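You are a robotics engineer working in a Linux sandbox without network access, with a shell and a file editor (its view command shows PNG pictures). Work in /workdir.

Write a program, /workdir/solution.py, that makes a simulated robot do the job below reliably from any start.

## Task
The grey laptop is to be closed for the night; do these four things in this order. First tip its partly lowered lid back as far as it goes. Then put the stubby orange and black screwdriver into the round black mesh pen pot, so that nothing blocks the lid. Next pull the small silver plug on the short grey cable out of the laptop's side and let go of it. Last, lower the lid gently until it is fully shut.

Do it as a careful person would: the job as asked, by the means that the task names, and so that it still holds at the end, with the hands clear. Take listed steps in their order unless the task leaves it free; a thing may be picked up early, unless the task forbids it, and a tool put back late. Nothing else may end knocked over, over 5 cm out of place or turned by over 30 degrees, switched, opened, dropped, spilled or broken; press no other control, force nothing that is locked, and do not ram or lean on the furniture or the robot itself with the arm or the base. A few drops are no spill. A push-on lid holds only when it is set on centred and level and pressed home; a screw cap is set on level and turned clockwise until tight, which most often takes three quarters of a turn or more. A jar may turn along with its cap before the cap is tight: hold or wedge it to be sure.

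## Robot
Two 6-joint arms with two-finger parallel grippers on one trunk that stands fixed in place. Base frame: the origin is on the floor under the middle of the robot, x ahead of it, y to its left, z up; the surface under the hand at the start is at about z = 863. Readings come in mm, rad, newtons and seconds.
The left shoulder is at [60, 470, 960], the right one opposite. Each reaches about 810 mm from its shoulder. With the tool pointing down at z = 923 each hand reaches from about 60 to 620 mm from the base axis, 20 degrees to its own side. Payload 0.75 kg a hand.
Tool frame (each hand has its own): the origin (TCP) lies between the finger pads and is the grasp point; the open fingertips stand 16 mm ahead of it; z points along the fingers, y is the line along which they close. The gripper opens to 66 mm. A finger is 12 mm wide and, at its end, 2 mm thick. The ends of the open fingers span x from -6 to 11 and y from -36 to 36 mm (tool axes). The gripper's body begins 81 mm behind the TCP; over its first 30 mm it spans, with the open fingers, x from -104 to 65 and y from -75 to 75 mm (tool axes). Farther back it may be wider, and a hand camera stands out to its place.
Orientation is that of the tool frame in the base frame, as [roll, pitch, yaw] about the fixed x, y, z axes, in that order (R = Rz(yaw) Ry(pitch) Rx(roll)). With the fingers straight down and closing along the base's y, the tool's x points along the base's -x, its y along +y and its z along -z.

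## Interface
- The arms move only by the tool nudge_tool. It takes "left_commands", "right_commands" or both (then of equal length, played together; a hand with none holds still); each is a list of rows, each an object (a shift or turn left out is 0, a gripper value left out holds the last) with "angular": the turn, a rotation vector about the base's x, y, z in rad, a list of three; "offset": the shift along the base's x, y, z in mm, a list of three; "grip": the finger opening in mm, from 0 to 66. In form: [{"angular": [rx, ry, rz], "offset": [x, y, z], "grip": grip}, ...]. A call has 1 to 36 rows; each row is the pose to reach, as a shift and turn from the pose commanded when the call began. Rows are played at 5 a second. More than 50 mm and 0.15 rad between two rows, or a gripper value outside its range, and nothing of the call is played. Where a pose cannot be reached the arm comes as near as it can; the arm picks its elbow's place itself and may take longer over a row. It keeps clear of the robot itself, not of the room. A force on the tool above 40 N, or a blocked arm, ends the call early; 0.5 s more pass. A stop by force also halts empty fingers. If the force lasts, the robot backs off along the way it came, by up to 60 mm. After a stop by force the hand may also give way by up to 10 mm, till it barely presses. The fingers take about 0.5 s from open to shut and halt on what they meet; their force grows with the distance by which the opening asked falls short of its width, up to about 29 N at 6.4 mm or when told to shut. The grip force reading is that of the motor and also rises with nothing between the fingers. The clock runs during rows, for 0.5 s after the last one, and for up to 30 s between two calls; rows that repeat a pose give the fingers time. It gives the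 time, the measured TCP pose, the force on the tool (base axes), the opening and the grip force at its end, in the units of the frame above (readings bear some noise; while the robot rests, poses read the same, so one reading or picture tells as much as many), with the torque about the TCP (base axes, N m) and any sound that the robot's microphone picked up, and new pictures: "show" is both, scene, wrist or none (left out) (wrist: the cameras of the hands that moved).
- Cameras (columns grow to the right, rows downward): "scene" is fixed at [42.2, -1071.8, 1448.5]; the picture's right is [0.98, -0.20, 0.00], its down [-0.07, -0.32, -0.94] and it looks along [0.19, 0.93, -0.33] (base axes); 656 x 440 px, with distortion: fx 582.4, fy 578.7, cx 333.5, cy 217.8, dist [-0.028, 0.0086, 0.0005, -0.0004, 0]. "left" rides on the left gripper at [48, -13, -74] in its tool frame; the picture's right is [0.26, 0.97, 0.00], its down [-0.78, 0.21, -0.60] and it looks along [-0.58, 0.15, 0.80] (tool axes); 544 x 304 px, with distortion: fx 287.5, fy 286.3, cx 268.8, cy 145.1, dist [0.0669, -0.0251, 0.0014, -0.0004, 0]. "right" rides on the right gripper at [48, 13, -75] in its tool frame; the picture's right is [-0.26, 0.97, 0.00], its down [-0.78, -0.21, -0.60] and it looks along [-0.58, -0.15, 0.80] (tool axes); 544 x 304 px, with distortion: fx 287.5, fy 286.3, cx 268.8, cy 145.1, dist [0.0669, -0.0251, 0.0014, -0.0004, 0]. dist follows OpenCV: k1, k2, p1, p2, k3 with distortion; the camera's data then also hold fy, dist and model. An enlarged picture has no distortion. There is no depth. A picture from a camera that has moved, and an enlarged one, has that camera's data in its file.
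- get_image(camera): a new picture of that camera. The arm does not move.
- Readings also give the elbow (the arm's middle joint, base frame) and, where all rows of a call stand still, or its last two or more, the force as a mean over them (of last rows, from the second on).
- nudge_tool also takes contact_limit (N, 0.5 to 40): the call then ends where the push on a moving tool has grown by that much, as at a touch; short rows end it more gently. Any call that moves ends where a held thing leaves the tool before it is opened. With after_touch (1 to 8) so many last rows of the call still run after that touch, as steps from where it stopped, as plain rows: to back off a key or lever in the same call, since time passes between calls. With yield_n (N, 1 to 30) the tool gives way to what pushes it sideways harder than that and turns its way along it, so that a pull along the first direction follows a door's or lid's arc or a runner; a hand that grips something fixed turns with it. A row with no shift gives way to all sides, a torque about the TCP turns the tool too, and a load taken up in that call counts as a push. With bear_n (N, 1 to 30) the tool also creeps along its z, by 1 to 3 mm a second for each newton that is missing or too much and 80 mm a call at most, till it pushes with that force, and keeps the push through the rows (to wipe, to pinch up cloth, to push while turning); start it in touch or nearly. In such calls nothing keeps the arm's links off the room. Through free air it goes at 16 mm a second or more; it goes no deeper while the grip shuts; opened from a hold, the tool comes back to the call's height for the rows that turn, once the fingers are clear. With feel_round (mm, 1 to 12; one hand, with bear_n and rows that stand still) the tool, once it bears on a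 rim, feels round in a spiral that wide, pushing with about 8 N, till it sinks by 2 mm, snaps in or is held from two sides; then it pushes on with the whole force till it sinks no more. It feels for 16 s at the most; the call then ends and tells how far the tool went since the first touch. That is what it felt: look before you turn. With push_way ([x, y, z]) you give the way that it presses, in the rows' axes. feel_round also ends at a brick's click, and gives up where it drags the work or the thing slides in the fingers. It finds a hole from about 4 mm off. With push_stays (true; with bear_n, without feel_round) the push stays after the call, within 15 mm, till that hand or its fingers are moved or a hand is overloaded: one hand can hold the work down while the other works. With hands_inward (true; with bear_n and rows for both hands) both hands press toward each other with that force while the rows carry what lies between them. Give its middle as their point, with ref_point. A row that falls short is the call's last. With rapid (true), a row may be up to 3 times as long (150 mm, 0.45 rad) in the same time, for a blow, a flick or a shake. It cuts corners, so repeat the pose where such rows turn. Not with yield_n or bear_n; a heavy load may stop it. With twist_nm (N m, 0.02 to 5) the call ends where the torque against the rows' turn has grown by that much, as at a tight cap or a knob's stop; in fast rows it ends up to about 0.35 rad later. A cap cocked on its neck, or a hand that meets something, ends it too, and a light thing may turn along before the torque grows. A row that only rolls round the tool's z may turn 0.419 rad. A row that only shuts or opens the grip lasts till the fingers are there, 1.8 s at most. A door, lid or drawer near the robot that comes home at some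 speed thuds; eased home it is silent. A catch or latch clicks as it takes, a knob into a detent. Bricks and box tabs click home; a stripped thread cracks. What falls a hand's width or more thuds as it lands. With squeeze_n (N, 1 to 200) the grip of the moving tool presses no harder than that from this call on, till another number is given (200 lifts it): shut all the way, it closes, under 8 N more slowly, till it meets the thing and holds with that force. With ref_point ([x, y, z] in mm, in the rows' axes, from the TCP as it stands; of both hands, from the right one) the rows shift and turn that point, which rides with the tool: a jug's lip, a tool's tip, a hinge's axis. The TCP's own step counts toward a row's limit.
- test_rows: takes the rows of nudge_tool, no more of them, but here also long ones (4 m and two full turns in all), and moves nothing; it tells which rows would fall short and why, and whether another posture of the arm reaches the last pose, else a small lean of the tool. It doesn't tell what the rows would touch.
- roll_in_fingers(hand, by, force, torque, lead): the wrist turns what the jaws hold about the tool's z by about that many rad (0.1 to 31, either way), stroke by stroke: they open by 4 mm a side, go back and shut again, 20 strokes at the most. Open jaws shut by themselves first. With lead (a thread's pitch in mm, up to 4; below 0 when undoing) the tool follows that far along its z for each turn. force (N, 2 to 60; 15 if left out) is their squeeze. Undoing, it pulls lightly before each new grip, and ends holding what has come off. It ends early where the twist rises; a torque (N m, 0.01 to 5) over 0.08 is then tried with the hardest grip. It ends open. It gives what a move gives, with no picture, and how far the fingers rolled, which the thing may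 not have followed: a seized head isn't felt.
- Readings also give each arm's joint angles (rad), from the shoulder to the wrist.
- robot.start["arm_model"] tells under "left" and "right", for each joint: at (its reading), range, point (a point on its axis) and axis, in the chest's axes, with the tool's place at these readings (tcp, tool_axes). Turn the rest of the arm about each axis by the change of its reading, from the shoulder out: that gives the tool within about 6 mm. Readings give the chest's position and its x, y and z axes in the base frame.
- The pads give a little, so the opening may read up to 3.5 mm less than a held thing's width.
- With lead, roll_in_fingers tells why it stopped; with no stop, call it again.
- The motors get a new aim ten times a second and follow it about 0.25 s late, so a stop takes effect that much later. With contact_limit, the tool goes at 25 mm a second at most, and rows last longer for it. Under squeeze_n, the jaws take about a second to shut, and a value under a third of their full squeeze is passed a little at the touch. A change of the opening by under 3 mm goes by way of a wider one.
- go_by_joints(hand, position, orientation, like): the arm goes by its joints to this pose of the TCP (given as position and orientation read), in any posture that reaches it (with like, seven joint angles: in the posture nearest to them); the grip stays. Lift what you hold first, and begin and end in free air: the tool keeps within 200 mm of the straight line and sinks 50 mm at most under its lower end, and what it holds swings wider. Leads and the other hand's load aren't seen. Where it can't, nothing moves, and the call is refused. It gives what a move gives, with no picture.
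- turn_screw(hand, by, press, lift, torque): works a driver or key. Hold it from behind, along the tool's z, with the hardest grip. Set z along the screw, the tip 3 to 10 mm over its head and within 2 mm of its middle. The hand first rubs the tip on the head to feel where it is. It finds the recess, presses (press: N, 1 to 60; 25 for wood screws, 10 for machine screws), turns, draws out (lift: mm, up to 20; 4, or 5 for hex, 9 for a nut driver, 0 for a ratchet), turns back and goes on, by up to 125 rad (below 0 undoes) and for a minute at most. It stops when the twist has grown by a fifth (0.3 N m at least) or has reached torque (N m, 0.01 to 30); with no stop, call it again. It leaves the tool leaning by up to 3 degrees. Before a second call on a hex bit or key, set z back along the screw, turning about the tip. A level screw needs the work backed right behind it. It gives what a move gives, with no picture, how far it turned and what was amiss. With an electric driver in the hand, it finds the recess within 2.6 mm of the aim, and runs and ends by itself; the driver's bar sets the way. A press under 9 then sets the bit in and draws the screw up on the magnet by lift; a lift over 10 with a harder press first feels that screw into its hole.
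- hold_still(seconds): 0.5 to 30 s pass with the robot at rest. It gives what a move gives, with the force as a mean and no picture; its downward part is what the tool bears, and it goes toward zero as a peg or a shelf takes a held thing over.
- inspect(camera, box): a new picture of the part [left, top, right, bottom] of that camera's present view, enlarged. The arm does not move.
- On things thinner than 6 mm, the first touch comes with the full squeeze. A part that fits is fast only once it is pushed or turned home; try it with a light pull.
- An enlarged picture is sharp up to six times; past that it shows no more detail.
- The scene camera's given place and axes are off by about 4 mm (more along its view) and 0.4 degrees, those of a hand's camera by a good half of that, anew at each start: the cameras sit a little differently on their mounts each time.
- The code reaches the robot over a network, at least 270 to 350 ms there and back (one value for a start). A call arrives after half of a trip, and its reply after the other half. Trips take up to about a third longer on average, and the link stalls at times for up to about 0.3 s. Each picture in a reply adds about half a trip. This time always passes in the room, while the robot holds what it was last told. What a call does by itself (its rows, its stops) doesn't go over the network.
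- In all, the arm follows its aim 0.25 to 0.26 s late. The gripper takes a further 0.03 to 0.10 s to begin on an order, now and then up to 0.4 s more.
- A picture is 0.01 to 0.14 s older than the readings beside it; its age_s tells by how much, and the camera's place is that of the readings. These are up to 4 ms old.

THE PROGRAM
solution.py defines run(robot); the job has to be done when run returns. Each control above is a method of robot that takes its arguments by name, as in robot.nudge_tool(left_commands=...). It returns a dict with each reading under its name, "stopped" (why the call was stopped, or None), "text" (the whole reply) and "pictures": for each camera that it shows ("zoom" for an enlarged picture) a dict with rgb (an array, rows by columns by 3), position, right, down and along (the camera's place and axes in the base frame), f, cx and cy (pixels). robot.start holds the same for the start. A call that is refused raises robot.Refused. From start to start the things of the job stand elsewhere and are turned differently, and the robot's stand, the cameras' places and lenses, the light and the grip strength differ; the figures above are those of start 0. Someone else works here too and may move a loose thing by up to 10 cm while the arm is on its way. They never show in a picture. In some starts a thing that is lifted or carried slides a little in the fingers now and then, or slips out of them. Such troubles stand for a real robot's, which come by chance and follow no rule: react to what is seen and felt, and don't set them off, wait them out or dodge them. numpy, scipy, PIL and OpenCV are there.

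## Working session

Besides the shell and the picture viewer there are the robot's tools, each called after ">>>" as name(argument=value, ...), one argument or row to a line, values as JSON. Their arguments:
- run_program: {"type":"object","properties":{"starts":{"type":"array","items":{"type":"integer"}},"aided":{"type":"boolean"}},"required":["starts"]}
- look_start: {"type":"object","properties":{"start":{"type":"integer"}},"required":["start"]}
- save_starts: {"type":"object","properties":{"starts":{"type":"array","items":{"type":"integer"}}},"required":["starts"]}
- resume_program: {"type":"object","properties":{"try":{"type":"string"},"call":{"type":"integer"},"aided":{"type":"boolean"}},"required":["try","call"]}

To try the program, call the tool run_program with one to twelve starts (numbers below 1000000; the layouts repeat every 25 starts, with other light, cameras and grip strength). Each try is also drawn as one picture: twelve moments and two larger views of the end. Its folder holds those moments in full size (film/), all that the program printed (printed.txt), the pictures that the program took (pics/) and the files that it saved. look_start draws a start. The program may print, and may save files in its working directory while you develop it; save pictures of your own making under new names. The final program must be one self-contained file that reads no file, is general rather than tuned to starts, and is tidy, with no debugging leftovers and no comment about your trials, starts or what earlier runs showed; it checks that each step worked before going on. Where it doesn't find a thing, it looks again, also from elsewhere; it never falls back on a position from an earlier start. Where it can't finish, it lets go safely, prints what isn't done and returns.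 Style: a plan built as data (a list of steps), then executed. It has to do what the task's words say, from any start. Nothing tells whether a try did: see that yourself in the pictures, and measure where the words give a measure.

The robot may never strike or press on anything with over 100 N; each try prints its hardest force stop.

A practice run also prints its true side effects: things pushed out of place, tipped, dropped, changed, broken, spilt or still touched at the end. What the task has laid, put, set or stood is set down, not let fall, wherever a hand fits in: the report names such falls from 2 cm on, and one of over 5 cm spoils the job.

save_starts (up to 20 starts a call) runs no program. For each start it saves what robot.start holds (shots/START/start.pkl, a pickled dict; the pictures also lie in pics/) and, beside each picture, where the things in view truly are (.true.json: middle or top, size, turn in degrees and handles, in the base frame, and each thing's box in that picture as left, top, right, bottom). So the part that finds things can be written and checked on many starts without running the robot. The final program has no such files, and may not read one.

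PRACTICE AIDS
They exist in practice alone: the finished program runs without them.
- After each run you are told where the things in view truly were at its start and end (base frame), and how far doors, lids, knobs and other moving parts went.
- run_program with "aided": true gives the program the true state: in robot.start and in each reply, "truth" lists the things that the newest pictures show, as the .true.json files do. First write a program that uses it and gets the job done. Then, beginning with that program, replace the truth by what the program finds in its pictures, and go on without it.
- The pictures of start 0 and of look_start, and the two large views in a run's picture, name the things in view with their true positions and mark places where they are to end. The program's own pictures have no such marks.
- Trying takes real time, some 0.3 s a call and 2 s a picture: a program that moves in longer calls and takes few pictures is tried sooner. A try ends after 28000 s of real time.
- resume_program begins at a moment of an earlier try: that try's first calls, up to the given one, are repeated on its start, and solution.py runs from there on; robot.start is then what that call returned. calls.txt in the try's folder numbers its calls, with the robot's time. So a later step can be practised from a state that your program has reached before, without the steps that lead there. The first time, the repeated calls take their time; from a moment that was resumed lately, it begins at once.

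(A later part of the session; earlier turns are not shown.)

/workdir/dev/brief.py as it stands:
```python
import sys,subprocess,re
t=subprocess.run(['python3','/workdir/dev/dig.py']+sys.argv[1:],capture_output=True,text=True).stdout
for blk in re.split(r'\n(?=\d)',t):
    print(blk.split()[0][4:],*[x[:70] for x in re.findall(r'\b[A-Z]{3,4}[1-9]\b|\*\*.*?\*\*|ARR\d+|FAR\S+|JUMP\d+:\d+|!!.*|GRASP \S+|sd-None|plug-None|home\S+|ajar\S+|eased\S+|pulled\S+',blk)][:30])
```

>>> run_program(
  starts=[306,312,313,314,315,316,317,318,319,320,321,322],
)

```text
start 306: the program ran to its end; ended at 239 s after 107 calls; force stops 0; side effects: none; picture: runs/023_start306/film.png
truly, at the start (base frame, mm): laptop lid middle [425.0, 53.0, 975.0], turned to 70.0 degrees (shut 0.0, open 130.0); stubby screwdriver middle [270.0, 56.0, 892.0], turned 96.0 degrees; pen pot top [275.0, -173.0, 867.0], turned -90.0 degrees; silver adapter plug middle [480.0, -103.0, 870.0], turned 23.0 degrees; pen pot middle [275.0, -173.0, 912.0], turned -90.0 degrees; rear white controller jumper wire middle [322.0, -292.0, 933.0]; grey ground jumper wire middle [337.0, -286.0, 931.0]; brown header bridge wire middle [270.0, -237.0, 899.0]; front white controller jumper wire middle [321.0, -296.0, 925.0]; red supply jumper wire middle [326.0, -300.0, 926.0]; front blue controller jumper wire middle [332.0, -301.0, 927.0]; fn key middle [300.0, 139.0, 876.0], slid to -0.0 (shut 0.0, open 1.0); left ctrl key middle [307.0, 122.0, 876.0], slid to -0.0 (shut 0.0, open 1.0); green controller jumper wire middle [345.0, -283.0, 919.0]; left alt key middle [315.0, 104.0, 876.0], slid to -0.0 (shut 0.0, open 1.0); orange hook clip jumper wire middle [272.0, -266.0, 899.0]
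truly, at the end (base frame, mm): laptop lid middle [360.0, 24.0, 880.0], turned to -0.0 degrees (shut 0.0, open 130.0); stubby screwdriver middle [274.0, -167.0, 906.0], turned 78.0 degrees; pen pot top [275.0, -173.0, 867.0], turned -90.0 degrees; silver adapter plug middle [491.0, -128.0, 867.0], turned 22.0 degrees; yellow sensor jumper wire middle [383.0, -370.0, 954.0]; orange link wire middle [306.0, -342.0, 924.0]; orange sensor jumper wire middle [392.0, -373.0, 947.0]; ring mint middle [443.0, -454.0, 990.0], turned -90.0 degrees; purple link wire middle [293.0, -336.0, 922.0]; tall yellow link wire middle [322.0, -329.0, 924.0]; violet sensor jumper wire middle [401.0, -365.0, 944.0]; rear white controller jumper wire middle [322.0, -292.0, 933.0]; long blue link wire middle [351.0, -335.0, 924.0]; grey sensor jumper wire middle [409.0, -368.0, 943.0]; red supply jumper wire middle [326.0, -300.0, 926.0]; front blue controller jumper wire middle [332.0, -301.0, 927.0]
truly, parts that move: laptop lid turns from 0 (shut) to 130 (open) degrees: 70 at the start, -0 to 130 on the way, -0 at the end; fn key slides from 0 (shut) to 1 (open) mm: -0 at the start, -0 to -0 on the way, -0 at the end; left ctrl key slides from 0 (shut) to 1 (open) mm: -0 at the start, -0 to -0 on the way, -0 at the end; left alt key slides from 0 (shut) to 1 (open) mm: -0 at the start, -0 to -0 on the way, -0 at the end; space key slides from 0 (shut) to 1 (open) mm: -0 at the start, -0 to -0 on the way, -0 at the end; menu key slides from 0 (shut) to 1 (open) mm: -0 at the start, -0 to -0 on the way, -0 at the end; b key slides from 0 (shut) to 1 (open) mm: -0 at the start, -0 to -0 on the way, -0 at the end; v key slides from 0 (shut) to 1 (open) mm: -0 at the start, -0 to -0 on the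 way, -0 at the end

start 312: the program ran to its end; ended at 298 s after 134 calls; force stops 0; side effects: none; picture: runs/023_start312/film.png
truly, at the start (base frame, mm): laptop lid middle [475.0, 3.0, 975.0], turned to 70.0 degrees (shut 0.0, open 130.0); stubby screwdriver middle [445.0, -24.0, 893.0], turned -164.0 degrees; pen pot top [325.0, -223.0, 867.0], turned -90.0 degrees; silver adapter plug middle [530.0, -153.0, 870.0], turned 23.0 degrees; pen pot middle [325.0, -223.0, 912.0], turned -90.0 degrees; rear white controller jumper wire middle [372.0, -342.0, 933.0]; brown header bridge wire middle [320.0, -287.0, 899.0]; grey ground jumper wire middle [387.0, -336.0, 931.0]; front white controller jumper wire middle [371.0, -346.0, 925.0]; orange hook clip jumper wire middle [322.0, -316.0, 899.0]; red supply jumper wire middle [376.0, -350.0, 926.0]; front blue controller jumper wire middle [382.0, -351.0, 927.0]; orange signal jumper wire middle [388.0, -344.0, 922.0]; green controller jumper wire middle [395.0, -333.0, 919.0]; violet controller jumper wire middle [403.0, -324.0, 916.0]; teal controller jumper wire middle [373.0, -356.0, 920.0]
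truly, at the end (base frame, mm): laptop lid middle [410.0, -25.0, 880.0], turned to -0.0 degrees (shut 0.0, open 130.0); stubby screwdriver middle [326.0, -217.0, 906.0], turned 84.0 degrees; pen pot top [325.0, -223.0, 867.0], turned -90.0 degrees; silver adapter plug middle [542.0, -177.0, 867.0], turned 22.0 degrees; purple link wire middle [343.0, -386.0, 922.0]; orange link wire middle [356.0, -392.0, 924.0]; rear white controller jumper wire middle [372.0, -342.0, 933.0]; tall yellow link wire middle [372.0, -379.0, 924.0]; yellow sensor jumper wire middle [433.0, -420.0, 954.0]; red supply jumper wire middle [376.0, -350.0, 926.0]; front white controller jumper wire middle [371.0, -346.0, 925.0]; front blue controller jumper wire middle [382.0, -351.0, 927.0]; grey ground jumper wire middle [387.0, -336.0, 931.0]; teal controller jumper wire middle [373.0, -356.0, 920.0]; long blue link wire middle [401.0, -385.0, 924.0]; lilac link wire middle [378.0, -361.0, 916.0]
truly, parts that move: laptop lid turns from 0 (shut) to 130 (open) degrees: 70 at the start, -0 to 130 on the way, -0 at the end; menu key slides from 0 (shut) to 1 (open) mm: -0 at the start, -0 to -0 on the way, -0 at the end; left alt key slides from 0 (shut) to 1 (open) mm: -0 at the start, -0 to -0 on the way, -0 at the end; space key slides from 0 (shut) to 1 (open) mm: -0 at the start, -0 to -0 on the way, -0 at the end; left ctrl key slides from 0 (shut) to 1 (open) mm: -0 at the start, -0 to -0 on the way, -0 at the end; c key slides from 0 (shut) to 1 (open) mm: -0 at the start, -0 to -0 on the way, -0 at the end; x key slides from 0 (shut) to 1 (open) mm: -0 at the start, -0 to -0 on the way, -0 at the end; v key slides from 0 (shut) to 1 (open) mm: -0 at the start, -0 to -0 on the way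, -0 at the end

start 313: the program ran to its end; ended at 293 s after 134 calls; force stops 0; side effects: none; picture: runs/023_start313/film.png
truly, at the start (base frame, mm): laptop lid middle [425.0, 53.0, 975.0], turned to 70.0 degrees (shut 0.0, open 130.0); stubby screwdriver middle [377.0, -37.0, 893.0], turned 161.0 degrees; pen pot top [275.0, -173.0, 867.0], turned -90.0 degrees; silver adapter plug middle [480.0, -103.0, 870.0], turned 23.0 degrees; pen pot middle [275.0, -173.0, 912.0], turned -90.0 degrees; brown header bridge wire middle [270.0, -237.0, 899.0]; rear white controller jumper wire middle [322.0, -292.0, 933.0]; grey ground jumper wire middle [337.0, -286.0, 931.0]; fn key middle [300.0, 139.0, 876.0], slid to -0.0 (shut 0.0, open 1.0); left ctrl key middle [307.0, 122.0, 876.0], slid to -0.0 (shut 0.0, open 1.0); left alt key middle [315.0, 104.0, 876.0], slid to -0.0 (shut 0.0, open 1.0); front white controller jumper wire middle [321.0, -296.0, 925.0]; left shift key middle [321.0, 135.0, 876.0], slid to -0.0 (shut 0.0, open 1.0); red supply jumper wire middle [326.0, -300.0, 926.0]; orange hook clip jumper wire middle [272.0, -266.0, 899.0]; front blue controller jumper wire middle [332.0, -301.0, 927.0]
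truly, at the end (base frame, mm): laptop lid middle [360.0, 25.0, 880.0], turned to -0.0 degrees (shut 0.0, open 130.0); stubby screwdriver middle [274.0, -167.0, 906.0], turned 79.0 degrees; pen pot top [275.0, -173.0, 867.0], turned -90.0 degrees; silver adapter plug middle [493.0, -129.0, 867.0], turned 21.0 degrees; yellow sensor jumper wire middle [383.0, -370.0, 954.0]; orange link wire middle [306.0, -342.0, 924.0]; orange sensor jumper wire middle [392.0, -373.0, 947.0]; purple link wire middle [293.0, -336.0, 922.0]; ring mint middle [443.0, -454.0, 990.0], turned -90.0 degrees; tall yellow link wire middle [322.0, -329.0, 924.0]; violet sensor jumper wire middle [401.0, -365.0, 944.0]; rear white controller jumper wire middle [322.0, -292.0, 933.0]; long blue link wire middle [351.0, -335.0, 924.0]; red supply jumper wire middle [326.0, -300.0, 926.0]; grey sensor jumper wire middle [409.0, -368.0, 943.0]; front blue controller jumper wire middle [332.0, -301.0, 927.0]
truly, parts that move: laptop lid turns from 0 (shut) to 130 (open) degrees: 70 at the start, -0 to 130 on the way, -0 at the end; fn key slides from 0 (shut) to 1 (open) mm: -0 at the start, -0 to -0 on the way, -0 at the end; left ctrl key slides from 0 (shut) to 1 (open) mm: -0 at the start, -0 to -0 on the way, -0 at the end; left alt key slides from 0 (shut) to 1 (open) mm: -0 at the start, -0 to -0 on the way, -0 at the end; left shift key slides from 0 (shut) to 1 (open) mm: -0 at the start, -0 to -0 on the way, -0 at the end; menu key slides from 0 (shut) to 1 (open) mm: -0 at the start, -0 to -0 on the way, -0 at the end; space key slides from 0 (shut) to 1 (open) mm: -0 at the start, -0 to -0 on the way, -0 at the end; right alt key slides from 0 (shut) to 1 (open) mm: -0 at the start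, -0 to -0 on the way, -0 at the end

start 314: the program ran to its end; ended at 295 s after 138 calls; force stops 1, the hardest at 40 N; side effects: none; picture: runs/023_start314/film.png
truly, at the start (base frame, mm): laptop lid middle [475.0, 103.0, 975.0], turned to 70.0 degrees (shut 0.0, open 130.0); stubby screwdriver middle [344.0, 91.0, 892.0], turned 71.0 degrees; pen pot top [325.0, -123.0, 867.0], turned -90.0 degrees; silver adapter plug middle [530.0, -53.0, 870.0], turned 23.0 degrees; ring mint middle [493.0, -404.0, 990.0], turned -90.0 degrees; cardboard shuttle plate middle [515.0, -435.0, 990.0], turned to -0.0 degrees (shut -60.0, open 110.0); cardboard mint feeder middle [528.0, -456.0, 985.0], turned -90.0 degrees; yellow sensor jumper wire middle [433.0, -320.0, 954.0]; brown servo wire middle [419.0, -506.0, 896.0]; red servo wire middle [419.0, -509.0, 896.0]; yellow servo wire middle [420.0, -512.0, 895.0]; orange sensor jumper wire middle [442.0, -323.0, 947.0]; teal servo jumper wire middle [387.0, -401.0, 882.0]; orange link wire middle [356.0, -292.0, 924.0]; teal link wire middle [391.0, -331.0, 909.0]; blue servo jumper wire middle [381.0, -406.0, 878.0]
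truly, at the end (base frame, mm): laptop lid middle [410.0, 75.0, 882.0], turned to 1.0 degrees (shut 0.0, open 130.0); stubby screwdriver middle [342.0, -69.0, 880.0], turned -22.0 degrees; pen pot top [325.0, -123.0, 867.0], turned -90.0 degrees; silver adapter plug middle [542.0, -79.0, 867.0], turned 23.0 degrees; orange link wire middle [356.0, -292.0, 924.0]; yellow sensor jumper wire middle [433.0, -320.0, 954.0]; purple link wire middle [343.0, -286.0, 922.0]; ring mint middle [493.0, -404.0, 990.0], turned -90.0 degrees; orange sensor jumper wire middle [442.0, -323.0, 947.0]; tall yellow link wire middle [372.0, -279.0, 924.0]; teal link wire middle [391.0, -331.0, 909.0]; long blue link wire middle [401.0, -285.0, 924.0]; violet sensor jumper wire middle [451.0, -315.0, 944.0]; black binding post nut middle [345.0, -368.0, 880.0], turned -90.0 degrees; rear white controller jumper wire middle [372.0, -242.0, 933.0]; cardboard shuttle plate middle [515.0, -435.0, 990.0], turned to -0.0 degrees (shut -60.0, open 110.0)
truly, parts that move: laptop lid turns from 0 (shut) to 130 (open) degrees: 70 at the start, 1 to 130 on the way, 1 at the end; cardboard shuttle plate turns from -60 (shut) to 110 (open) degrees: -0 at the start, -0 to -0 on the way, -0 at the end; space key slides from 0 (shut) to 1 (open) mm: -0 at the start, -0 to -0 on the way, -0 at the end; menu key slides from 0 (shut) to 1 (open) mm: -0 at the start, -0 to -0 on the way, -0 at the end; v key slides from 0 (shut) to 1 (open) mm: -0 at the start, -0 to -0 on the way, -0 at the end; b key slides from 0 (shut) to 1 (open) mm: -0 at the start, -0 to 0.2 on the way, -0 at the end; c key slides from 0 (shut) to 1 (open) mm: -0 at the start, -0 to -0 on the way, -0 at the end; left alt key slides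 from 0 (shut) to 1 (open) mm: -0 at the start, -0 to -0 on the way, -0 at the end

start 315: the program ran to its end; ended at 232 s after 108 calls; force stops 0; side effects: none; picture: runs/023_start315/film.png
truly, at the start (base frame, mm): laptop lid middle [425.0, 3.0, 975.0], turned to 70.0 degrees (shut 0.0, open 130.0); stubby screwdriver middle [393.0, -27.0, 893.0], turned 45.0 degrees; pen pot top [275.0, -223.0, 867.0], turned -90.0 degrees; silver adapter plug middle [480.0, -153.0, 870.0], turned 23.0 degrees; pen pot middle [275.0, -223.0, 912.0], turned -90.0 degrees; rear white controller jumper wire middle [322.0, -342.0, 933.0]; grey ground jumper wire middle [337.0, -336.0, 931.0]; brown header bridge wire middle [270.0, -287.0, 899.0]; front white controller jumper wire middle [321.0, -346.0, 925.0]; violet controller jumper wire middle [353.0, -324.0, 916.0]; front blue controller jumper wire middle [332.0, -351.0, 927.0]; green controller jumper wire middle [345.0, -333.0, 919.0]; red supply jumper wire middle [326.0, -350.0, 926.0]; orange signal jumper wire middle [338.0, -344.0, 922.0]; brown controller jumper wire middle [350.0, -335.0, 917.0]; teal controller jumper wire middle [323.0, -356.0, 920.0]
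truly, at the end (base frame, mm): laptop lid middle [360.0, -25.0, 880.0], turned to -0.0 degrees (shut 0.0, open 130.0); stubby screwdriver middle [280.0, -219.0, 906.0], turned 50.0 degrees; pen pot top [275.0, -223.0, 867.0], turned -90.0 degrees; silver adapter plug middle [493.0, -177.0, 867.0], turned 21.0 degrees; yellow sensor jumper wire middle [383.0, -420.0, 954.0]; orange link wire middle [306.0, -392.0, 924.0]; purple link wire middle [293.0, -386.0, 922.0]; rear white controller jumper wire middle [322.0, -342.0, 933.0]; tall yellow link wire middle [322.0, -379.0, 924.0]; orange sensor jumper wire middle [392.0, -423.0, 947.0]; red supply jumper wire middle [326.0, -350.0, 926.0]; front blue controller jumper wire middle [332.0, -351.0, 927.0]; front white controller jumper wire middle [321.0, -346.0, 925.0]; grey ground jumper wire middle [337.0, -336.0, 931.0]; long blue link wire middle [351.0, -385.0, 924.0]; teal controller jumper wire middle [323.0, -356.0, 920.0]
truly, parts that move: laptop lid turns from 0 (shut) to 130 (open) degrees: 70 at the start, -0 to 130 on the way, -0 at the end; menu key slides from 0 (shut) to 1 (open) mm: -0 at the start, -0 to -0 on the way, -0 at the end; space key slides from 0 (shut) to 1 (open) mm: -0 at the start, -0 to -0 on the way, -0 at the end; left alt key slides from 0 (shut) to 1 (open) mm: -0 at the start, -0 to -0 on the way, -0 at the end; c key slides from 0 (shut) to 1 (open) mm: -0 at the start, -0 to -0 on the way, -0 at the end; v key slides from 0 (shut) to 1 (open) mm: -0 at the start, -0 to -0 on the way, -0 at the end; x key slides from 0 (shut) to 1 (open) mm: -0 at the start, -0 to -0 on the way, -0 at the end; left ctrl key slides from 0 (shut) to 1 (open) mm: -0 at the start, -0 to -0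 on the way, -0 at the end

start 316: the program ran to its end; ended at 301 s after 144 calls; force stops 0; side effects: none; picture: runs/023_start316/film.png
truly, at the start (base frame, mm): laptop lid middle [475.0, 53.0, 975.0], turned to 70.0 degrees (shut 0.0, open 130.0); stubby screwdriver middle [379.0, 8.0, 892.0], turned -83.0 degrees; pen pot top [325.0, -173.0, 867.0], turned -90.0 degrees; silver adapter plug middle [530.0, -103.0, 870.0], turned 23.0 degrees; pen pot middle [325.0, -173.0, 912.0], turned -90.0 degrees; brown header bridge wire middle [320.0, -237.0, 899.0]; rear white controller jumper wire middle [372.0, -292.0, 933.0]; orange hook clip jumper wire middle [322.0, -266.0, 899.0]; grey ground jumper wire middle [387.0, -286.0, 931.0]; front white controller jumper wire middle [371.0, -296.0, 925.0]; red supply jumper wire middle [376.0, -300.0, 926.0]; front blue controller jumper wire middle [382.0, -301.0, 927.0]; orange signal jumper wire middle [388.0, -294.0, 922.0]; red hook clip middle [301.0, -231.0, 874.0], turned -97.0 degrees; green controller jumper wire middle [394.0, -283.0, 919.0]; teal controller jumper wire middle [373.0, -306.0, 920.0]
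truly, at the end (base frame, mm): laptop lid middle [410.0, 25.0, 880.0], turned to -0.0 degrees (shut 0.0, open 130.0); stubby screwdriver middle [327.0, -167.0, 906.0], turned 51.0 degrees; pen pot top [325.0, -173.0, 867.0], turned -90.0 degrees; orange link wire middle [355.0, -342.0, 924.0]; purple link wire middle [343.0, -336.0, 922.0]; yellow sensor jumper wire middle [433.0, -370.0, 954.0]; tall yellow link wire middle [372.0, -329.0, 924.0]; rear white controller jumper wire middle [372.0, -292.0, 933.0]; orange sensor jumper wire middle [442.0, -373.0, 947.0]; red supply jumper wire middle [376.0, -300.0, 926.0]; front white controller jumper wire middle [371.0, -296.0, 925.0]; front blue controller jumper wire middle [382.0, -301.0, 927.0]; long blue link wire middle [401.0, -335.0, 924.0]; teal controller jumper wire middle [373.0, -306.0, 920.0]; teal link wire middle [391.0, -381.0, 909.0]; grey ground jumper wire middle [387.0, -286.0, 931.0]
truly, parts that move: laptop lid turns from 0 (shut) to 130 (open) degrees: 70 at the start, -0 to 130 on the way, -0 at the end; space key slides from 0 (shut) to 1 (open) mm: -0 at the start, -0 to -0 on the way, -0 at the end; menu key slides from 0 (shut) to 1 (open) mm: -0 at the start, -0 to -0 on the way, -0 at the end; c key slides from 0 (shut) to 1 (open) mm: -0 at the start, -0 to -0 on the way, -0 at the end; left alt key slides from 0 (shut) to 1 (open) mm: -0 at the start, -0 to -0 on the way, -0 at the end; n key slides from 0 (shut) to 1 (open) mm: -0 at the start, -0 to -0 on the way, -0 at the end; x key slides from 0 (shut) to 1 (open) mm: -0 at the start, -0 to -0 on the way, -0 at the end; right alt key slides from 0 (shut) to 1 (open) mm: -0 at the start, -0 to -0 on the way, -0 at the end

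start 317: the program ran to its end; ended at 405 s after 191 calls; force stops 0; side effects: none; picture: runs/023_start317/film.png
truly, at the start (base frame, mm): laptop lid middle [425.0, 53.0, 975.0], turned to 70.0 degrees (shut 0.0, open 130.0); stubby screwdriver middle [391.0, -44.0, 893.0], turned -167.0 degrees; pen pot top [275.0, -173.0, 867.0], turned -90.0 degrees; silver adapter plug middle [480.0, -103.0, 870.0], turned 23.0 degrees; pen pot middle [275.0, -173.0, 912.0], turned -90.0 degrees; rear white controller jumper wire middle [322.0, -292.0, 933.0]; grey ground jumper wire middle [337.0, -286.0, 931.0]; brown header bridge wire middle [270.0, -237.0, 899.0]; front white controller jumper wire middle [321.0, -296.0, 925.0]; red supply jumper wire middle [326.0, -300.0, 926.0]; front blue controller jumper wire middle [332.0, -301.0, 927.0]; orange hook clip jumper wire middle [272.0, -266.0, 899.0]; green controller jumper wire middle [344.0, -283.0, 919.0]; orange signal jumper wire middle [338.0, -294.0, 922.0]; violet controller jumper wire middle [353.0, -274.0, 916.0]; brown controller jumper wire middle [350.0, -285.0, 917.0]
truly, at the end (base frame, mm): laptop lid middle [360.0, 25.0, 880.0], turned to -0.0 degrees (shut 0.0, open 130.0); stubby screwdriver middle [273.0, -176.0, 914.0], turned 59.0 degrees; pen pot top [275.0, -173.0, 867.0], turned -90.0 degrees; silver adapter plug middle [492.0, -129.0, 867.0], turned 22.0 degrees; yellow sensor jumper wire middle [383.0, -370.0, 954.0]; orange link wire middle [305.0, -342.0, 924.0]; orange sensor jumper wire middle [392.0, -373.0, 947.0]; purple link wire middle [293.0, -336.0, 922.0]; ring mint middle [443.0, -455.0, 990.0], turned -90.0 degrees; tall yellow link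 wire middle [322.0, -329.0, 924.0]; violet sensor jumper wire middle [401.0, -365.0, 944.0]; rear white controller jumper wire middle [322.0, -292.0, 933.0]; long blue link wire middle [351.0, -335.0, 924.0]; red supply jumper wire middle [326.0, -300.0, 926.0]; front blue controller jumper wire middle [332.0, -301.0, 927.0]; grey sensor jumper wire middle [409.0, -368.0, 943.0]
truly, parts that move: laptop lid turns from 0 (shut) to 130 (open) degrees: 70 at the start, -0 to 130 on the way, -0 at the end; space key slides from 0 (shut) to 1 (open) mm: -0 at the start, -0 to -0 on the way, -0 at the end; menu key slides from 0 (shut) to 1 (open) mm: -0 at the start, -0 to -0 on the way, -0 at the end; v key slides from 0 (shut) to 1 (open) mm: -0 at the start, -0 to -0 on the way, -0 at the end; b key slides from 0 (shut) to 1 (open) mm: -0 at the start, -0 to -0 on the way, -0 at the end; c key slides from 0 (shut) to 1 (open) mm: -0 at the start, -0 to -0 on the way, -0 at the end; n key slides from 0 (shut) to 1 (open) mm: -0 at the start, -0 to -0 on the way, -0 at the end; left alt key slides from 0 (shut) to 1 (open) mm: -0 at the start, -0 to -0 on the way, -0 at the end

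start 318: the program ran to its end; ended at 298 s after 138 calls; force stops 0; side effects: none; picture: runs/023_start318/film.png
truly, at the start (base frame, mm): laptop lid middle [425.0, 53.0, 975.0], turned to 70.0 degrees (shut 0.0, open 130.0); stubby screwdriver middle [331.0, 32.0, 892.0], turned -119.0 degrees; pen pot top [275.0, -173.0, 867.0], turned -90.0 degrees; silver adapter plug middle [480.0, -103.0, 870.0], turned 23.0 degrees; ring mint middle [443.0, -454.0, 990.0], turned -90.0 degrees; cardboard shuttle plate middle [465.0, -485.0, 990.0], turned to -0.0 degrees (shut -60.0, open 110.0); yellow sensor jumper wire middle [383.0, -370.0, 954.0]; cardboard mint feeder middle [478.0, -506.0, 985.0], turned -90.0 degrees; orange sensor jumper wire middle [392.0, -373.0, 947.0]; violet sensor jumper wire middle [401.0, -365.0, 944.0]; grey sensor jumper wire middle [409.0, -368.0, 943.0]; orange link wire middle [306.0, -342.0, 924.0]; teal link wire middle [341.0, -381.0, 909.0]; purple link wire middle [293.0, -336.0, 922.0]; tall yellow link wire middle [322.0, -329.0, 924.0]; long blue link wire middle [351.0, -335.0, 924.0]
truly, at the end (base frame, mm): laptop lid middle [360.0, 25.0, 880.0], turned to -0.0 degrees (shut 0.0, open 130.0); stubby screwdriver middle [276.0, -167.0, 906.0], turned 61.0 degrees; pen pot top [275.0, -173.0, 867.0], turned -90.0 degrees; silver adapter plug middle [492.0, -129.0, 867.0], turned 22.0 degrees; yellow sensor jumper wire middle [383.0, -370.0, 954.0]; ring mint middle [443.0, -454.0, 990.0], turned -90.0 degrees; orange link wire middle [306.0, -342.0, 924.0]; orange sensor jumper wire middle [392.0, -373.0, 947.0]; purple link wire middle [293.0, -336.0, 922.0]; tall yellow link wire middle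 [322.0, -329.0, 924.0]; violet sensor jumper wire middle [401.0, -365.0, 944.0]; rear white controller jumper wire middle [322.0, -292.0, 933.0]; long blue link wire middle [351.0, -335.0, 924.0]; grey sensor jumper wire middle [409.0, -368.0, 943.0]; teal link wire middle [341.0, -381.0, 909.0]; red supply jumper wire middle [326.0, -300.0, 926.0]
truly, parts that move: laptop lid turns from 0 (shut) to 130 (open) degrees: 70 at the start, -0 to 130 on the way, -0 at the end; cardboard shuttle plate turns from -60 (shut) to 110 (open) degrees: -0 at the start, -0 to -0 on the way, -0 at the end; space key slides from 0 (shut) to 1 (open) mm: 0.3 at the start, -0 to 0.5 on the way, -0 at the end; menu key slides from 0 (shut) to 1 (open) mm: -0 at the start, -0 to -0 on the way, -0 at the end; n key slides from 0 (shut) to 1 (open) mm: -0 at the start, -0 to -0 on the way, -0 at the end; right alt key slides from 0 (shut) to 1 (open) mm: -0 at the start, -0 to -0 on the way, -0 at the end; left alt key slides from 0 (shut) to 1 (open) mm: -0 at the start, -0 to -0 on the way, -0 at the end; x key slides from 0 (shut) to 1 (open) mm: -0 at the start, -0 to -0 on the way, -0 at the end

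start 319: the program ran to its end; ended at 290 s after 139 calls; force stops 0; side effects: none; picture: runs/023_start319/film.png
truly, at the start (base frame, mm): laptop lid middle [475.0, 53.0, 975.0], turned to 70.0 degrees (shut 0.0, open 130.0); stubby screwdriver middle [358.0, -15.0, 892.0], turned 170.0 degrees; pen pot top [325.0, -173.0, 867.0], turned -90.0 degrees; silver adapter plug middle [530.0, -103.0, 870.0], turned 23.0 degrees; pen pot middle [325.0, -173.0, 912.0], turned -90.0 degrees; brown header bridge wire middle [320.0, -237.0, 899.0]; rear white controller jumper wire middle [372.0, -292.0, 933.0]; grey ground jumper wire middle [387.0, -286.0, 931.0]; orange hook clip jumper wire middle [322.0, -266.0, 899.0]; front white controller jumper wire middle [371.0, -296.0, 925.0]; red supply jumper wire middle [376.0, -300.0, 926.0]; front blue controller jumper wire middle [382.0, -301.0, 927.0]; brown header bridge's front pin middle [310.0, -268.0, 888.0], turned -63.0 degrees; red hook clip middle [301.0, -231.0, 874.0], turned -97.0 degrees; green controller jumper wire middle [395.0, -283.0, 919.0]; orange signal jumper wire middle [388.0, -294.0, 922.0]
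truly, at the end (base frame, mm): laptop lid middle [410.0, 25.0, 880.0], turned to -0.0 degrees (shut 0.0, open 130.0); stubby screwdriver middle [331.0, -175.0, 906.0], turned -5.0 degrees; pen pot top [325.0, -173.0, 867.0], turned -90.0 degrees; silver adapter plug middle [544.0, -127.0, 867.0], turned 21.0 degrees; orange link wire middle [356.0, -342.0, 924.0]; purple link wire middle [343.0, -336.0, 922.0]; yellow sensor jumper wire middle [433.0, -370.0, 954.0]; tall yellow link wire middle [372.0, -329.0, 924.0]; rear white controller jumper wire middle [372.0, -292.0, 933.0]; orange sensor jumper wire middle [442.0, -373.0, 947.0]; red supply jumper wire middle [376.0, -300.0, 926.0]; front white controller jumper wire middle [371.0, -296.0, 925.0]; front blue controller jumper wire middle [382.0, -301.0, 927.0]; long blue link wire middle [401.0, -335.0, 924.0]; teal controller jumper wire middle [373.0, -306.0, 920.0]; teal link wire middle [391.0, -381.0, 909.0]
truly, parts that move: laptop lid turns from 0 (shut) to 130 (open) degrees: 70 at the start, -0 to 130 on the way, -0 at the end; space key slides from 0 (shut) to 1 (open) mm: -0 at the start, -0 to -0 on the way, -0 at the end; menu key slides from 0 (shut) to 1 (open) mm: -0 at the start, -0 to -0 on the way, -0 at the end; b key slides from 0 (shut) to 1 (open) mm: -0 at the start, -0 to -0 on the way, -0 at the end; v key slides from 0 (shut) to 1 (open) mm: -0 at the start, -0 to -0 on the way, -0 at the end; n key slides from 0 (shut) to 1 (open) mm: -0 at the start, -0 to -0 on the way, -0 at the end; c key slides from 0 (shut) to 1 (open) mm: -0 at the start, -0 to -0 on the way, -0 at the end; right alt key slides from 0 (shut) to 1 (open) mm: -0 at the start, -0 to -0 on the way, -0 at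 the end

start 320: the program ran to its end; ended at 292 s after 136 calls; force stops 0; side effects: none; picture: runs/023_start320/film.png
truly, at the start (base frame, mm): laptop lid middle [425.0, 103.0, 975.0], turned to 70.0 degrees (shut 0.0, open 130.0); stubby screwdriver middle [282.0, 151.0, 892.0], turned -124.0 degrees; pen pot top [275.0, -123.0, 867.0], turned -90.0 degrees; silver adapter plug middle [480.0, -53.0, 870.0], turned 23.0 degrees; ring mint middle [443.0, -404.0, 990.0], turned -90.0 degrees; cardboard shuttle plate middle [465.0, -435.0, 990.0], turned to -0.0 degrees (shut -60.0, open 110.0); cardboard mint feeder middle [478.0, -456.0, 985.0], turned -90.0 degrees; yellow sensor jumper wire middle [383.0, -320.0, 954.0]; orange sensor jumper wire middle [392.0, -323.0, 947.0]; brown servo wire middle [369.0, -506.0, 896.0]; red servo wire middle [369.0, -509.0, 896.0]; yellow servo wire middle [370.0, -512.0, 895.0]; violet sensor jumper wire middle [401.0, -315.0, 944.0]; grey sensor jumper wire middle [409.0, -318.0, 943.0]; teal link wire middle [341.0, -331.0, 909.0]; teal servo jumper wire middle [337.0, -401.0, 882.0]
truly, at the end (base frame, mm): laptop lid middle [360.0, 75.0, 880.0], turned to -0.0 degrees (shut 0.0, open 130.0); stubby screwdriver middle [273.0, -117.0, 906.0], turned 81.0 degrees; pen pot top [275.0, -123.0, 867.0], turned -90.0 degrees; silver adapter plug middle [493.0, -78.0, 867.0], turned 22.0 degrees; ring mint middle [443.0, -404.0, 990.0], turned -90.0 degrees; yellow sensor jumper wire middle [383.0, -320.0, 954.0]; orange sensor jumper wire middle [392.0, -323.0, 947.0]; cardboard shuttle plate middle [465.0, -435.0, 990.0], turned to -0.0 degrees (shut -60.0, open 110.0); orange link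 wire middle [306.0, -292.0, 924.0]; cardboard mint feeder middle [478.0, -456.0, 985.0], turned -90.0 degrees; violet sensor jumper wire middle [401.0, -315.0, 944.0]; purple link wire middle [293.0, -286.0, 922.0]; grey sensor jumper wire middle [409.0, -318.0, 943.0]; teal link wire middle [341.0, -331.0, 909.0]; tall yellow link wire middle [322.0, -279.0, 924.0]; long blue link wire middle [351.0, -285.0, 924.0]
truly, parts that move: laptop lid turns from 0 (shut) to 130 (open) degrees: 70 at the start, -0 to 130 on the way, -0 at the end; cardboard shuttle plate turns from -60 (shut) to 110 (open) degrees: -0 at the start, -0 to -0 on the way, -0 at the end; space key slides from 0 (shut) to 1 (open) mm: -0 at the start, -0 to -0 on the way, -0 at the end; menu key slides from 0 (shut) to 1 (open) mm: -0 at the start, -0 to -0 on the way, -0 at the end; v key slides from 0 (shut) to 1 (open) mm: -0 at the start, -0 to -0 on the way, -0 at the end; b key slides from 0 (shut) to 1 (open) mm: -0 at the start, -0 to -0 on the way, -0 at the end; c key slides from 0 (shut) to 1 (open) mm: -0 at the start, -0 to -0 on the way, -0 at the end; left alt key slides from 0 (shut) to 1 (open) mm: -0 at the start, -0 to -0 on the way, -0 at the end

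start 321: the program ran to its end; ended at 838 s after 413 calls; force stops 0; side effects: none; picture: runs/023_start321/film.png
truly, at the start (base frame, mm): laptop lid middle [475.0, 3.0, 975.0], turned to 70.0 degrees (shut 0.0, open 130.0); stubby screwdriver middle [411.0, -121.0, 892.0], turned -141.0 degrees; pen pot top [325.0, -223.0, 867.0], turned -90.0 degrees; silver adapter plug middle [530.0, -153.0, 870.0], turned 23.0 degrees; pen pot middle [325.0, -223.0, 912.0], turned -90.0 degrees; rear white controller jumper wire middle [372.0, -342.0, 933.0]; grey ground jumper wire middle [387.0, -336.0, 931.0]; brown header bridge wire middle [320.0, -287.0, 899.0]; front white controller jumper wire middle [371.0, -346.0, 925.0]; red supply jumper wire middle [376.0, -350.0, 926.0]; front blue controller jumper wire middle [382.0, -351.0, 927.0]; orange hook clip jumper wire middle [322.0, -316.0, 899.0]; orange signal jumper wire middle [388.0, -344.0, 922.0]; green controller jumper wire middle [395.0, -333.0, 919.0]; teal controller jumper wire middle [373.0, -356.0, 920.0]; violet controller jumper wire middle [403.0, -324.0, 916.0]
truly, at the end (base frame, mm): laptop lid middle [410.0, -25.0, 880.0], turned to -0.0 degrees (shut 0.0, open 130.0); stubby screwdriver middle [327.0, -217.0, 906.0], turned 61.0 degrees; pen pot top [325.0, -223.0, 867.0], turned -89.0 degrees; silver adapter plug middle [544.0, -175.0, 867.0], turned 20.0 degrees; purple link wire middle [343.0, -386.0, 922.0]; orange link wire middle [356.0, -392.0, 924.0]; rear white controller jumper wire middle [372.0, -342.0, 933.0]; tall yellow link wire middle [372.0, -379.0, 924.0]; yellow sensor jumper wire middle [433.0, -420.0, 954.0]; red supply jumper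 wire middle [376.0, -350.0, 926.0]; front white controller jumper wire middle [371.0, -346.0, 925.0]; front blue controller jumper wire middle [382.0, -351.0, 927.0]; grey ground jumper wire middle [387.0, -336.0, 931.0]; teal controller jumper wire middle [373.0, -356.0, 920.0]; long blue link wire middle [401.0, -385.0, 924.0]; lilac link wire middle [378.0, -361.0, 916.0]
truly, parts that move: laptop lid turns from 0 (shut) to 130 (open) degrees: 70 at the start, -0 to 130 on the way, -0 at the end; menu key slides from 0 (shut) to 1 (open) mm: -0 at the start, -0 to -0 on the way, -0 at the end; space key slides from 0 (shut) to 1 (open) mm: -0 at the start, -0 to -0 on the way, -0 at the end; left alt key slides from 0 (shut) to 1 (open) mm: -0 at the start, -0 to -0 on the way, -0 at the end; c key slides from 0 (shut) to 1 (open) mm: -0 at the start, -0 to -0 on the way, -0 at the end; v key slides from 0 (shut) to 1 (open) mm: -0 at the start, -0 to -0 on the way, -0 at the end; x key slides from 0 (shut) to 1 (open) mm: -0 at the start, -0 to -0 on the way, -0 at the end; left ctrl key slides from 0 (shut) to 1 (open) mm: -0 at the start, -0 to -0 on the way, -0 at the end

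start 322: the program ran to its end; ended at 289 s after 135 calls; force stops 0; side effects: none; picture: runs/023_start322/film.png
truly, at the start (base frame, mm): laptop lid middle [475.0, 53.0, 975.0], turned to 70.0 degrees (shut 0.0, open 130.0); stubby screwdriver middle [360.0, 32.0, 892.0], turned -84.0 degrees; pen pot top [325.0, -173.0, 867.0], turned -90.0 degrees; silver adapter plug middle [530.0, -103.0, 870.0], turned 23.0 degrees; ring mint middle [493.0, -454.0, 990.0], turned -90.0 degrees; yellow sensor jumper wire middle [433.0, -370.0, 954.0]; cardboard shuttle plate middle [515.0, -485.0, 990.0], turned to -0.0 degrees (shut -60.0, open 110.0); orange link wire middle [356.0, -342.0, 924.0]; orange sensor jumper wire middle [442.0, -373.0, 947.0]; purple link wire middle [343.0, -336.0, 922.0]; cardboard mint feeder middle [528.0, -506.0, 985.0], turned -90.0 degrees; teal link wire middle [391.0, -381.0, 909.0]; tall yellow link wire middle [372.0, -329.0, 924.0]; black binding post nut middle [345.0, -418.0, 880.0], turned -90.0 degrees; grey sensor jumper wire middle [459.0, -368.0, 943.0]; long blue link wire middle [401.0, -335.0, 924.0]
truly, at the end (base frame, mm): laptop lid middle [411.0, 25.0, 880.0], turned to -0.0 degrees (shut 0.0, open 130.0); stubby screwdriver middle [327.0, -167.0, 906.0], turned 60.0 degrees; pen pot top [325.0, -173.0, 867.0], turned -90.0 degrees; orange link wire middle [356.0, -342.0, 924.0]; purple link wire middle [343.0, -336.0, 922.0]; yellow sensor jumper wire middle [433.0, -370.0, 954.0]; tall yellow link wire middle [372.0, -329.0, 924.0]; rear white controller jumper wire middle [372.0, -292.0, 933.0]; orange sensor jumper wire middle [442.0, -373.0, 947.0]; red supply jumper wire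 middle [376.0, -300.0, 926.0]; long blue link wire middle [401.0, -335.0, 924.0]; front blue controller jumper wire middle [382.0, -301.0, 927.0]; front white controller jumper wire middle [371.0, -296.0, 925.0]; teal link wire middle [391.0, -381.0, 909.0]; ring mint middle [493.0, -454.0, 990.0], turned -90.0 degrees; teal controller jumper wire middle [373.0, -306.0, 920.0]
truly, parts that move: laptop lid turns from 0 (shut) to 130 (open) degrees: 70 at the start, -0 to 130 on the way, -0 at the end; cardboard shuttle plate turns from -60 (shut) to 110 (open) degrees: -0 at the start, -0 to -0 on the way, -0 at the end; space key slides from 0 (shut) to 1 (open) mm: -0 at the start, -0 to -0 on the way, -0 at the end; menu key slides from 0 (shut) to 1 (open) mm: -0 at the start, -0 to -0 on the way, -0 at the end; b key slides from 0 (shut) to 1 (open) mm: -0 at the start, -0 to -0 on the way, -0 at the end; v key slides from 0 (shut) to 1 (open) mm: -0 at the start, -0 to -0 on the way, -0 at the end; right alt key slides from 0 (shut) to 1 (open) mm: -0 at the start, -0 to -0 on the way, -0 at the end; n key slides from 0 (shut) to 1 (open) mm: -0 at the start, -0 to -0 on the way, -0 at the end
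```

```bash
cd /workdir; P=$(ls runs | tail -1 | cut -c1-3); python3 dev/brief.py $P; grep -h "^laptop" runs/$P*/dbg.txt | cut -c1-60
```

```text
start306 FARlT[-10,20,-5,71,0.882,0.1] FARrT[-10,1,1,129,0.909,0.12] GRASP r38 pulled[-1.0,-27.7,1.8,9.9] ajar[1.5] eased[0.2] home[0.1]
start312 FARlT[-21,10,-3,70,0.993,0.11] FARrT[-21,7,4,129,0.935,0.17] GRASP r-24>y50,119° GRASP r38 pulled[0.1,-29.2,-0.5,9.9] ajar[1.5] eased[0.1] home[-0.1]
start313 FARlT[10,28,6,74,0.945,0.11] FARrT[5,9,-1,130,0.902,0.15] GRASP r0>y15,59° GRASP r38 pulled[0.2,-30.1,-1.7,9.9] ajar[1.7] eased[-0.2] home[-0.2]
start314 FARlT[8,9,8,72,0.996,0.09] FARrT[-7,20,7,126,0.882,0.14] GRASP r38 **#51 ['heard: click, click']** GRASP r38 **#74 ['stopped in row 14 (right hand): the held thing left the tool;  **#96 ['heard: pop', 'stopped in row 4 (right hand): the force on the  pulled[0.0,-2.1,-0.3,9.9] PULL1 pulled[-0.5,-29.7,1.3,9.9] ajar[3.0] eased[0.9] home[0.9]
start315 FARlT[20,28,-7,69,1.0,0.11] FARrT[0,15,6,128,0.867,0.14] GRASP r38 pulled[1.7,-28.4,2.2,9.9] ajar[1.9] eased[-0.1] home[0.0]
start316 FARlT[6,17,13,71,0.988,0.1] FARrT[7,20,3,128,0.904,0.14] GRASP l0>y85,59° GRASP r38 pulled[2.1,-28.1,3.5,9.9] ajar[1.7] eased[0.0] home[-0.0]
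start317 FARlT[3,16,-1,70,0.982,0.11] FARrT[-2,8,3,127,0.896,0.15] GRASP r-12>y15,119° GRASP r38 **#87 ['heard: click', 'stopped in row 10 (right hand): the held thing PUT1 GRASP l0>y85,59° GRASP r38 pulled[-0.7,-29.4,-0.7,9.9] ARR17 ajar[2.0] eased[-0.0] home[-0.3]
start318 FARlT[-17,2,0,71,1.0,0.1] FARrT[-9,-9,4,129,0.89,0.13] GRASP l0>y85,59° **#59 ['heard: click']** GRASP r38 pulled[-1.0,-28.6,0.8,9.9] ajar[2.2] eased[-0.1] home[0.0]
start319 FARlT[9,16,7,71,0.98,0.1] FARrT[0,21,5,127,0.95,0.18] GRASP r-12>y-40,-40° GRASP r38 pulled[1.6,-30.4,4.5,9.9] ajar[1.8] eased[-0.1] home[-0.1]
start320 FARlT[5,5,5,71,0.989,0.11] FARrT[4,2,1,130,0.906,0.13] GRASP l0>y85,59° GRASP r38 JUMP126:5 pulled[0.2,-29.1,-1.6,10.1] ajar[2.6] eased[-0.3] home[-0.2]
start321 FARlT[0,13,-3,70,0.996,0.11] FARrT[-7,-7,1,128,0.903,0.14] GRASP r0f>y85,59° GRASP r0f>y85,59° GRASP r0f>y85,59° GRASP r0f>y85,59° GRASP r0f>y85,59° GRASP r0f>y85,59° PUT1 GRASP r0f>y85,59° GRASP r0f>y85,59° GRASP r0f>y85,59° GRASP r0f>y85,59° GRASP r0f>y85,59° GRASP r0f>y85,59° PUT2 GRASP r0f>y85,59° GRASP r0f>y85,59° GRASP r0f>y85,59° GRASP r0f>y85,59° GRASP r0f>y85,59° GRASP r0f>y85,59° PUT3 GRASP r0f>y85,59° GRASP r0f>y85,59° GRASP r38 pulled[2.2,-29.2,3.5,9.8] ajar[1.5] eased[0.0] home[0.1]
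start322 FARlT[14,32,-1,71,1.0,0.09] FARrT[15,28,6,128,0.882,0.11] GRASP l0>y85,59° GRASP r38 pulled[1.3,-27.7,-0.9,9.9] ajar[1.8] eased[0.1] home[-0.0]
laptop (array([450.81,  67.63, 863.  ]), 22.030285949628436,
laptop (array([486.58,  10.36, 863.  ]), 22.80540791002808, 
laptop (array([460.65,  77.33, 863.  ]), 21.86141257578987, 
laptop (array([513.48, 124.92, 863.  ]), 22.23088559113098, 
laptop (array([460.71,  26.06, 863.  ]), 22.483238018198236,
laptop (array([512.43,  85.71, 863.  ]), 22.915160030658676,
laptop (array([459.41,  80.69, 863.  ]), 23.40254617349574, 
laptop (array([453.44,  59.51, 863.  ]), 22.467459063025927,
laptop (array([510.35,  76.85, 863.  ]), 22.762147928518395,
laptop (array([462.29, 113.97, 863.  ]), 21.77388370834024, 
laptop (array([506.16,  18.84, 863.  ]), 22.55898225276077, 
laptop (array([511.63,  91.67, 863.  ]), 22.911093651796982,
```

```bash
cd /workdir; python3 dev/dig.py 023_start314 | cut -c1-900; grep -A14 "#72 " runs/023_start314/dbg.txt | cut -c1-170; echo; grep -m2 -A13 "^grasp" runs/023_start321/dbg.txt | cut -c1-170; grep -h -B1 "held thing left" runs/*/dbg.txt | cut -c1-110
```

```text
023_start314 
  TIP0 lap[513, 125, 863, 22, 71] FARlT[8,9,8,72,0.996,0.09] l[195,197,195] pushed[-2.2,-2.8,1.2] lid130.5(0.30) lid130.2(0.30) 
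  PUT0 FARrT[-7,20,7,126,0.882,0.14] r[205,207,206] pot(-261,-148 0.45/0.25) sd(-180,17,47° 1.01) sd(-180,16,47° 1.01) GRASP r38 **#51 ['heard: click, click']** sd(-112,9,52° 0.98) sd(-112,9,54° 1.03) sd(-111,9,55° 1.07) GRASP r38 sd(-110,9,54° 1.02) sd(-110,9,54° 1.03) atpick[0.6,0.2,-1.1] **#74 ['stopped in row 14 (right hand): the held thing left the tool; the commanded pose is now the measured one']** pot(-261,-149 0.41/0.13) orangeinpot[141.6] 
  PULL0 nofix pl(-42,-160 1.0) pl(-44,-162 1.1) pl(-44,-162 1.2) atplug[0.3,-0.3,-0.1] **#96 ['heard: pop', 'stopped in row 4 (right hand): the force on the tool passed its limit at 40 N (the readings are from after the stop); the commanded p** pulled[0.0,-2.1,-0.3,9.9] nofix pl(-46,-164 0.8) 
  PULL1 pl(-46,-164 0.9) pl(-44,-168 0.9) pl(-44,-168 0.9) atplug[0.0,-1.3,-0.0] pulled[-0.5,-29.7,1.3,9.9] nofix pl(-46,-192 0.6) 
  SHUT0 lid130.5(0.28) lid130.5(0.30) ajar[3.0] eased[0.9] home[0.9] nofix real[380.2,10.0]
   #72 153.8 r 3 [-110.7    7.1   44. ] w 34.5 F [2.7, 2.8, 0.5] 
   #73 155.6 r 4 [-113.3    7.5   62. ] w 34.5 F [6.3, 8.0, -7.1] 
   #74 159.6 r 14 [-264.  -168.7  209. ] w 0.0 F [3.4, 5.7, 4.7] ODD ['stopped in row 14 (right hand): the held thing left the tool; the commanded pose is now the measure
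   #75 161.1 r 3 [-264.2 -168.1  208.2] w 66.1 F [6.9, 12.0, 7.1] 
   #76 163.7 r 9 [-280.  -144.3  213.5] w 66.1 F [14.3, 20.5, 9.3] 
  arrival 5.869
  fix right pic 100_right True [-0.34 -0.44  0.83] [-0.03 -0.   -0.26] (21.599999999999998, [(77, [1.0, -1.0]), (77, [1.0, -1.0]), (54, [1.0, 18.0])])
pot [-261. -149.    5.] 0.407 [0.43219727, 0.3699968] 0.127
orange in pot 141.64
STEP pull the plug 0
   #78 167.8 r 9 [ -88.9 -197.5   93.6] w 66.1 F [-5.6, -3.9, 1.4] 
  arrival 3.615
  fix right pic 102_right False [0. 0. 0.] [0. 0. 0.] (10, [])
plug Plug(middle=array([ -41.5, -160. ,    7. ]), turn=0.0) 0.972
   #80 172.5 r 11 [ -56.2 -184.8   86.4] w 66.1 F [-25.9, -17.1, -5.5] 

grasp right 0.0 3.142 Screwdriver(hold=array([-178. ,   85. ,   29.3]), azimuth=1.0471975511965976)
   #50 115.6 r 3 [-154.8  -66.6  185.8] w 49.0 F [-14.3, -14.7, -9.6] 
   #51 117.9 r 7 [-108.8  -78.7  102.4] w 49.0 F [3.3, 2.8, 6.8] 
  arrival 3.401
  fix right pic 069_right True [ 0.01 -0.62 -0.6 ] [-0.08 -0.07 -0.09] (10, [(34, [-0.0, -1.0]), (34, [-0.0, -1.0])])
screwdriver Screwdriver(hold=array([-128.88,  -84.72,   29.3 ]), azimuth=0.32453292519943294) 0.832
   #53 120.8 r 3 [-108.4  -80.3  104. ] w 49.0 F [2.1, 1.7, 1.6] 
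   #54 123.0 r 7 [-107.7  -80.3  168.8] w 49.0 F [-20.7, -22.3, -11.2] 
   #55 124.5 r 3 [-108.   -80.8  171.9] w 66.0 F [-17.6, -18.1, -11.5] 
   #56 127.0 r 8 [-212.8  -30.6  194.5] w 66.0 F [11.3, 17.0, 8.1] 
  arrival 2.861
  fix right pic 075_right True [ 0.18  0.09 -0.65] [ 0.04  0.1  -0.04] (18.0, [(65, [-1.0, -0.0]), (65, [-1.0, -0.0]), (43, [-1.0, -19.0])])
   #58 131.0 r 9 [-213.9   30.7  193.5] w 66.0 F [-7.9, -21.6, -11.3] 
  arrival 2.262
--
grasp right 0.0 3.142 Screwdriver(hold=array([-178. ,   85. ,   29.3]), azimuth=1.0471975511965976)
   #64 143.6 r 3 [-154.4  -66.4  181. ] w 49.0 F [-6.8, -8.4, -6.9] 
   #65 145.8 r 7 [-107.7  -79.7  102.4] w 49.0 F [3.2, 4.5, 6.1] 
  arrival 2.589
  fix right pic 086_right True [ 0.31 -0.7   0.65] [ 0.02 -0.06 -0.18] (10, [(37, [1.0, -1.0]), (37, [1.0, -1.0])])
screwdriver Screwdriver(hold=array([-129.53,  -83.85,   29.3 ]), azimuth=0.19906585039886587) 0.815
   #67 148.7 r 3 [-106.6  -81.2  109.8] w 49.0 F [-14.8, -15.3, -7.4] 
   #68 151.1 r 7 [-106.4  -81.4  174. ] w 49.0 F [-20.0, -21.7, -11.6] 
   #69 152.5 r 3 [-106.8  -80.8  173.5] w 66.0 F [-14.0, -14.4, -10.8] 
   #70 155.0 r 8 [-213.9  -30.8  193.5] w 66.0 F [12.0, 17.2, 6.6] 
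  arrival 2.356
  fix right pic 093_right True [ 0.32 -0.05  0.23] [ 0.04  0.07 -0.09] (18.0, [(64, [0.0, -0.0]), (64, [0.0, -0.0]), (43, [0.0, -19.0])])
   #72 159.2 r 9 [-214.5   31.6  193.5] w 66.0 F [-5.1, -11.6, -5.0] 
  arrival 4.348
   #69 151.5 r 4 [-173.1   44.4   69.8] w 34.9 F [-1.3, -2.8, -9.9] 
   #70 153.8 r 15 [-226.4  -55.2  129.5] w 0.0 F [-12.5, -15.6, -5.5] ODD ['stopped in row 8 (right hand): the
--
   #51 116.0 l 3 [-129.8   23.8   46.1] w 34.5 F [12.9, -16.9, 5.6] 
   #52 118.6 l 4 [-129.2   24.4   77.9] w 0.0 F [-5.1, 6.9, -3.0] ODD ['stopped in row 4 (left hand): the held
--
   #77 168.6 l 3 [-129.8   36.4   44.6] w 35.2 F [5.5, -7.4, 0.2] 
   #78 171.0 l 4 [-130.7   37.2   73.7] w 0.0 F [1.0, -0.6, -0.1] ODD ['stopped in row 4 (left hand): the held
--
   #50 111.0 r 3 [-142.6  -75.8   41.2] w 35.3 F [5.5, 7.2, 1.7] 
   #51 113.7 r 4 [-143.3  -76.    72.4] w 0.0 F [6.1, 7.9, 4.1] ODD ['stopped in row 4 (right hand): the held 
--
   #87 187.8 r 3 [-83.8 -90.5  47.2] w 34.7 F [2.4, 3.2, -1.8] 
   #88 190.4 r 4 [-83.7 -91.3  72.3] w 0.0 F [-5.5, -4.7, -2.8] ODD ['heard: click, click, click, click', 'sto
--
   #62 135.9 r 3 [-106.8  -77.8   40.5] w 34.8 F [10.3, 9.3, 1.2] 
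   #63 138.5 r 4 [-108.7  -77.9   73.9] w 0.0 F [-1.1, -1.2, -0.3] ODD ['heard: click, click, click, click', '
--
   #58 125.8 r 4 [-110.    12.    67.3] w 35.3 F [-1.9, -1.7, -10.5] 
   #59 128.2 r 20 [-136.7   -9.7  139.6] w 0.0 F [-15.3, -20.6, -7.0] ODD ['heard: click, click, click, click'
--
   #73 155.6 r 4 [-113.3    7.5   62. ] w 34.5 F [6.3, 8.0, -7.1] 
   #74 159.6 r 14 [-264.  -168.7  209. ] w 0.0 F [3.4, 5.7, 4.7] ODD ['stopped in row 14 (right hand): the hel
--
   #86 186.6 r 4 [-177.3   11.2   71.3] w 34.7 F [1.1, 3.1, -9.2] 
   #87 189.4 r 18 [-214.2  -43.4  175. ] w 0.0 F [-10.5, -14.7, -5.1] ODD ['heard: click', 'stopped in row 10 
```

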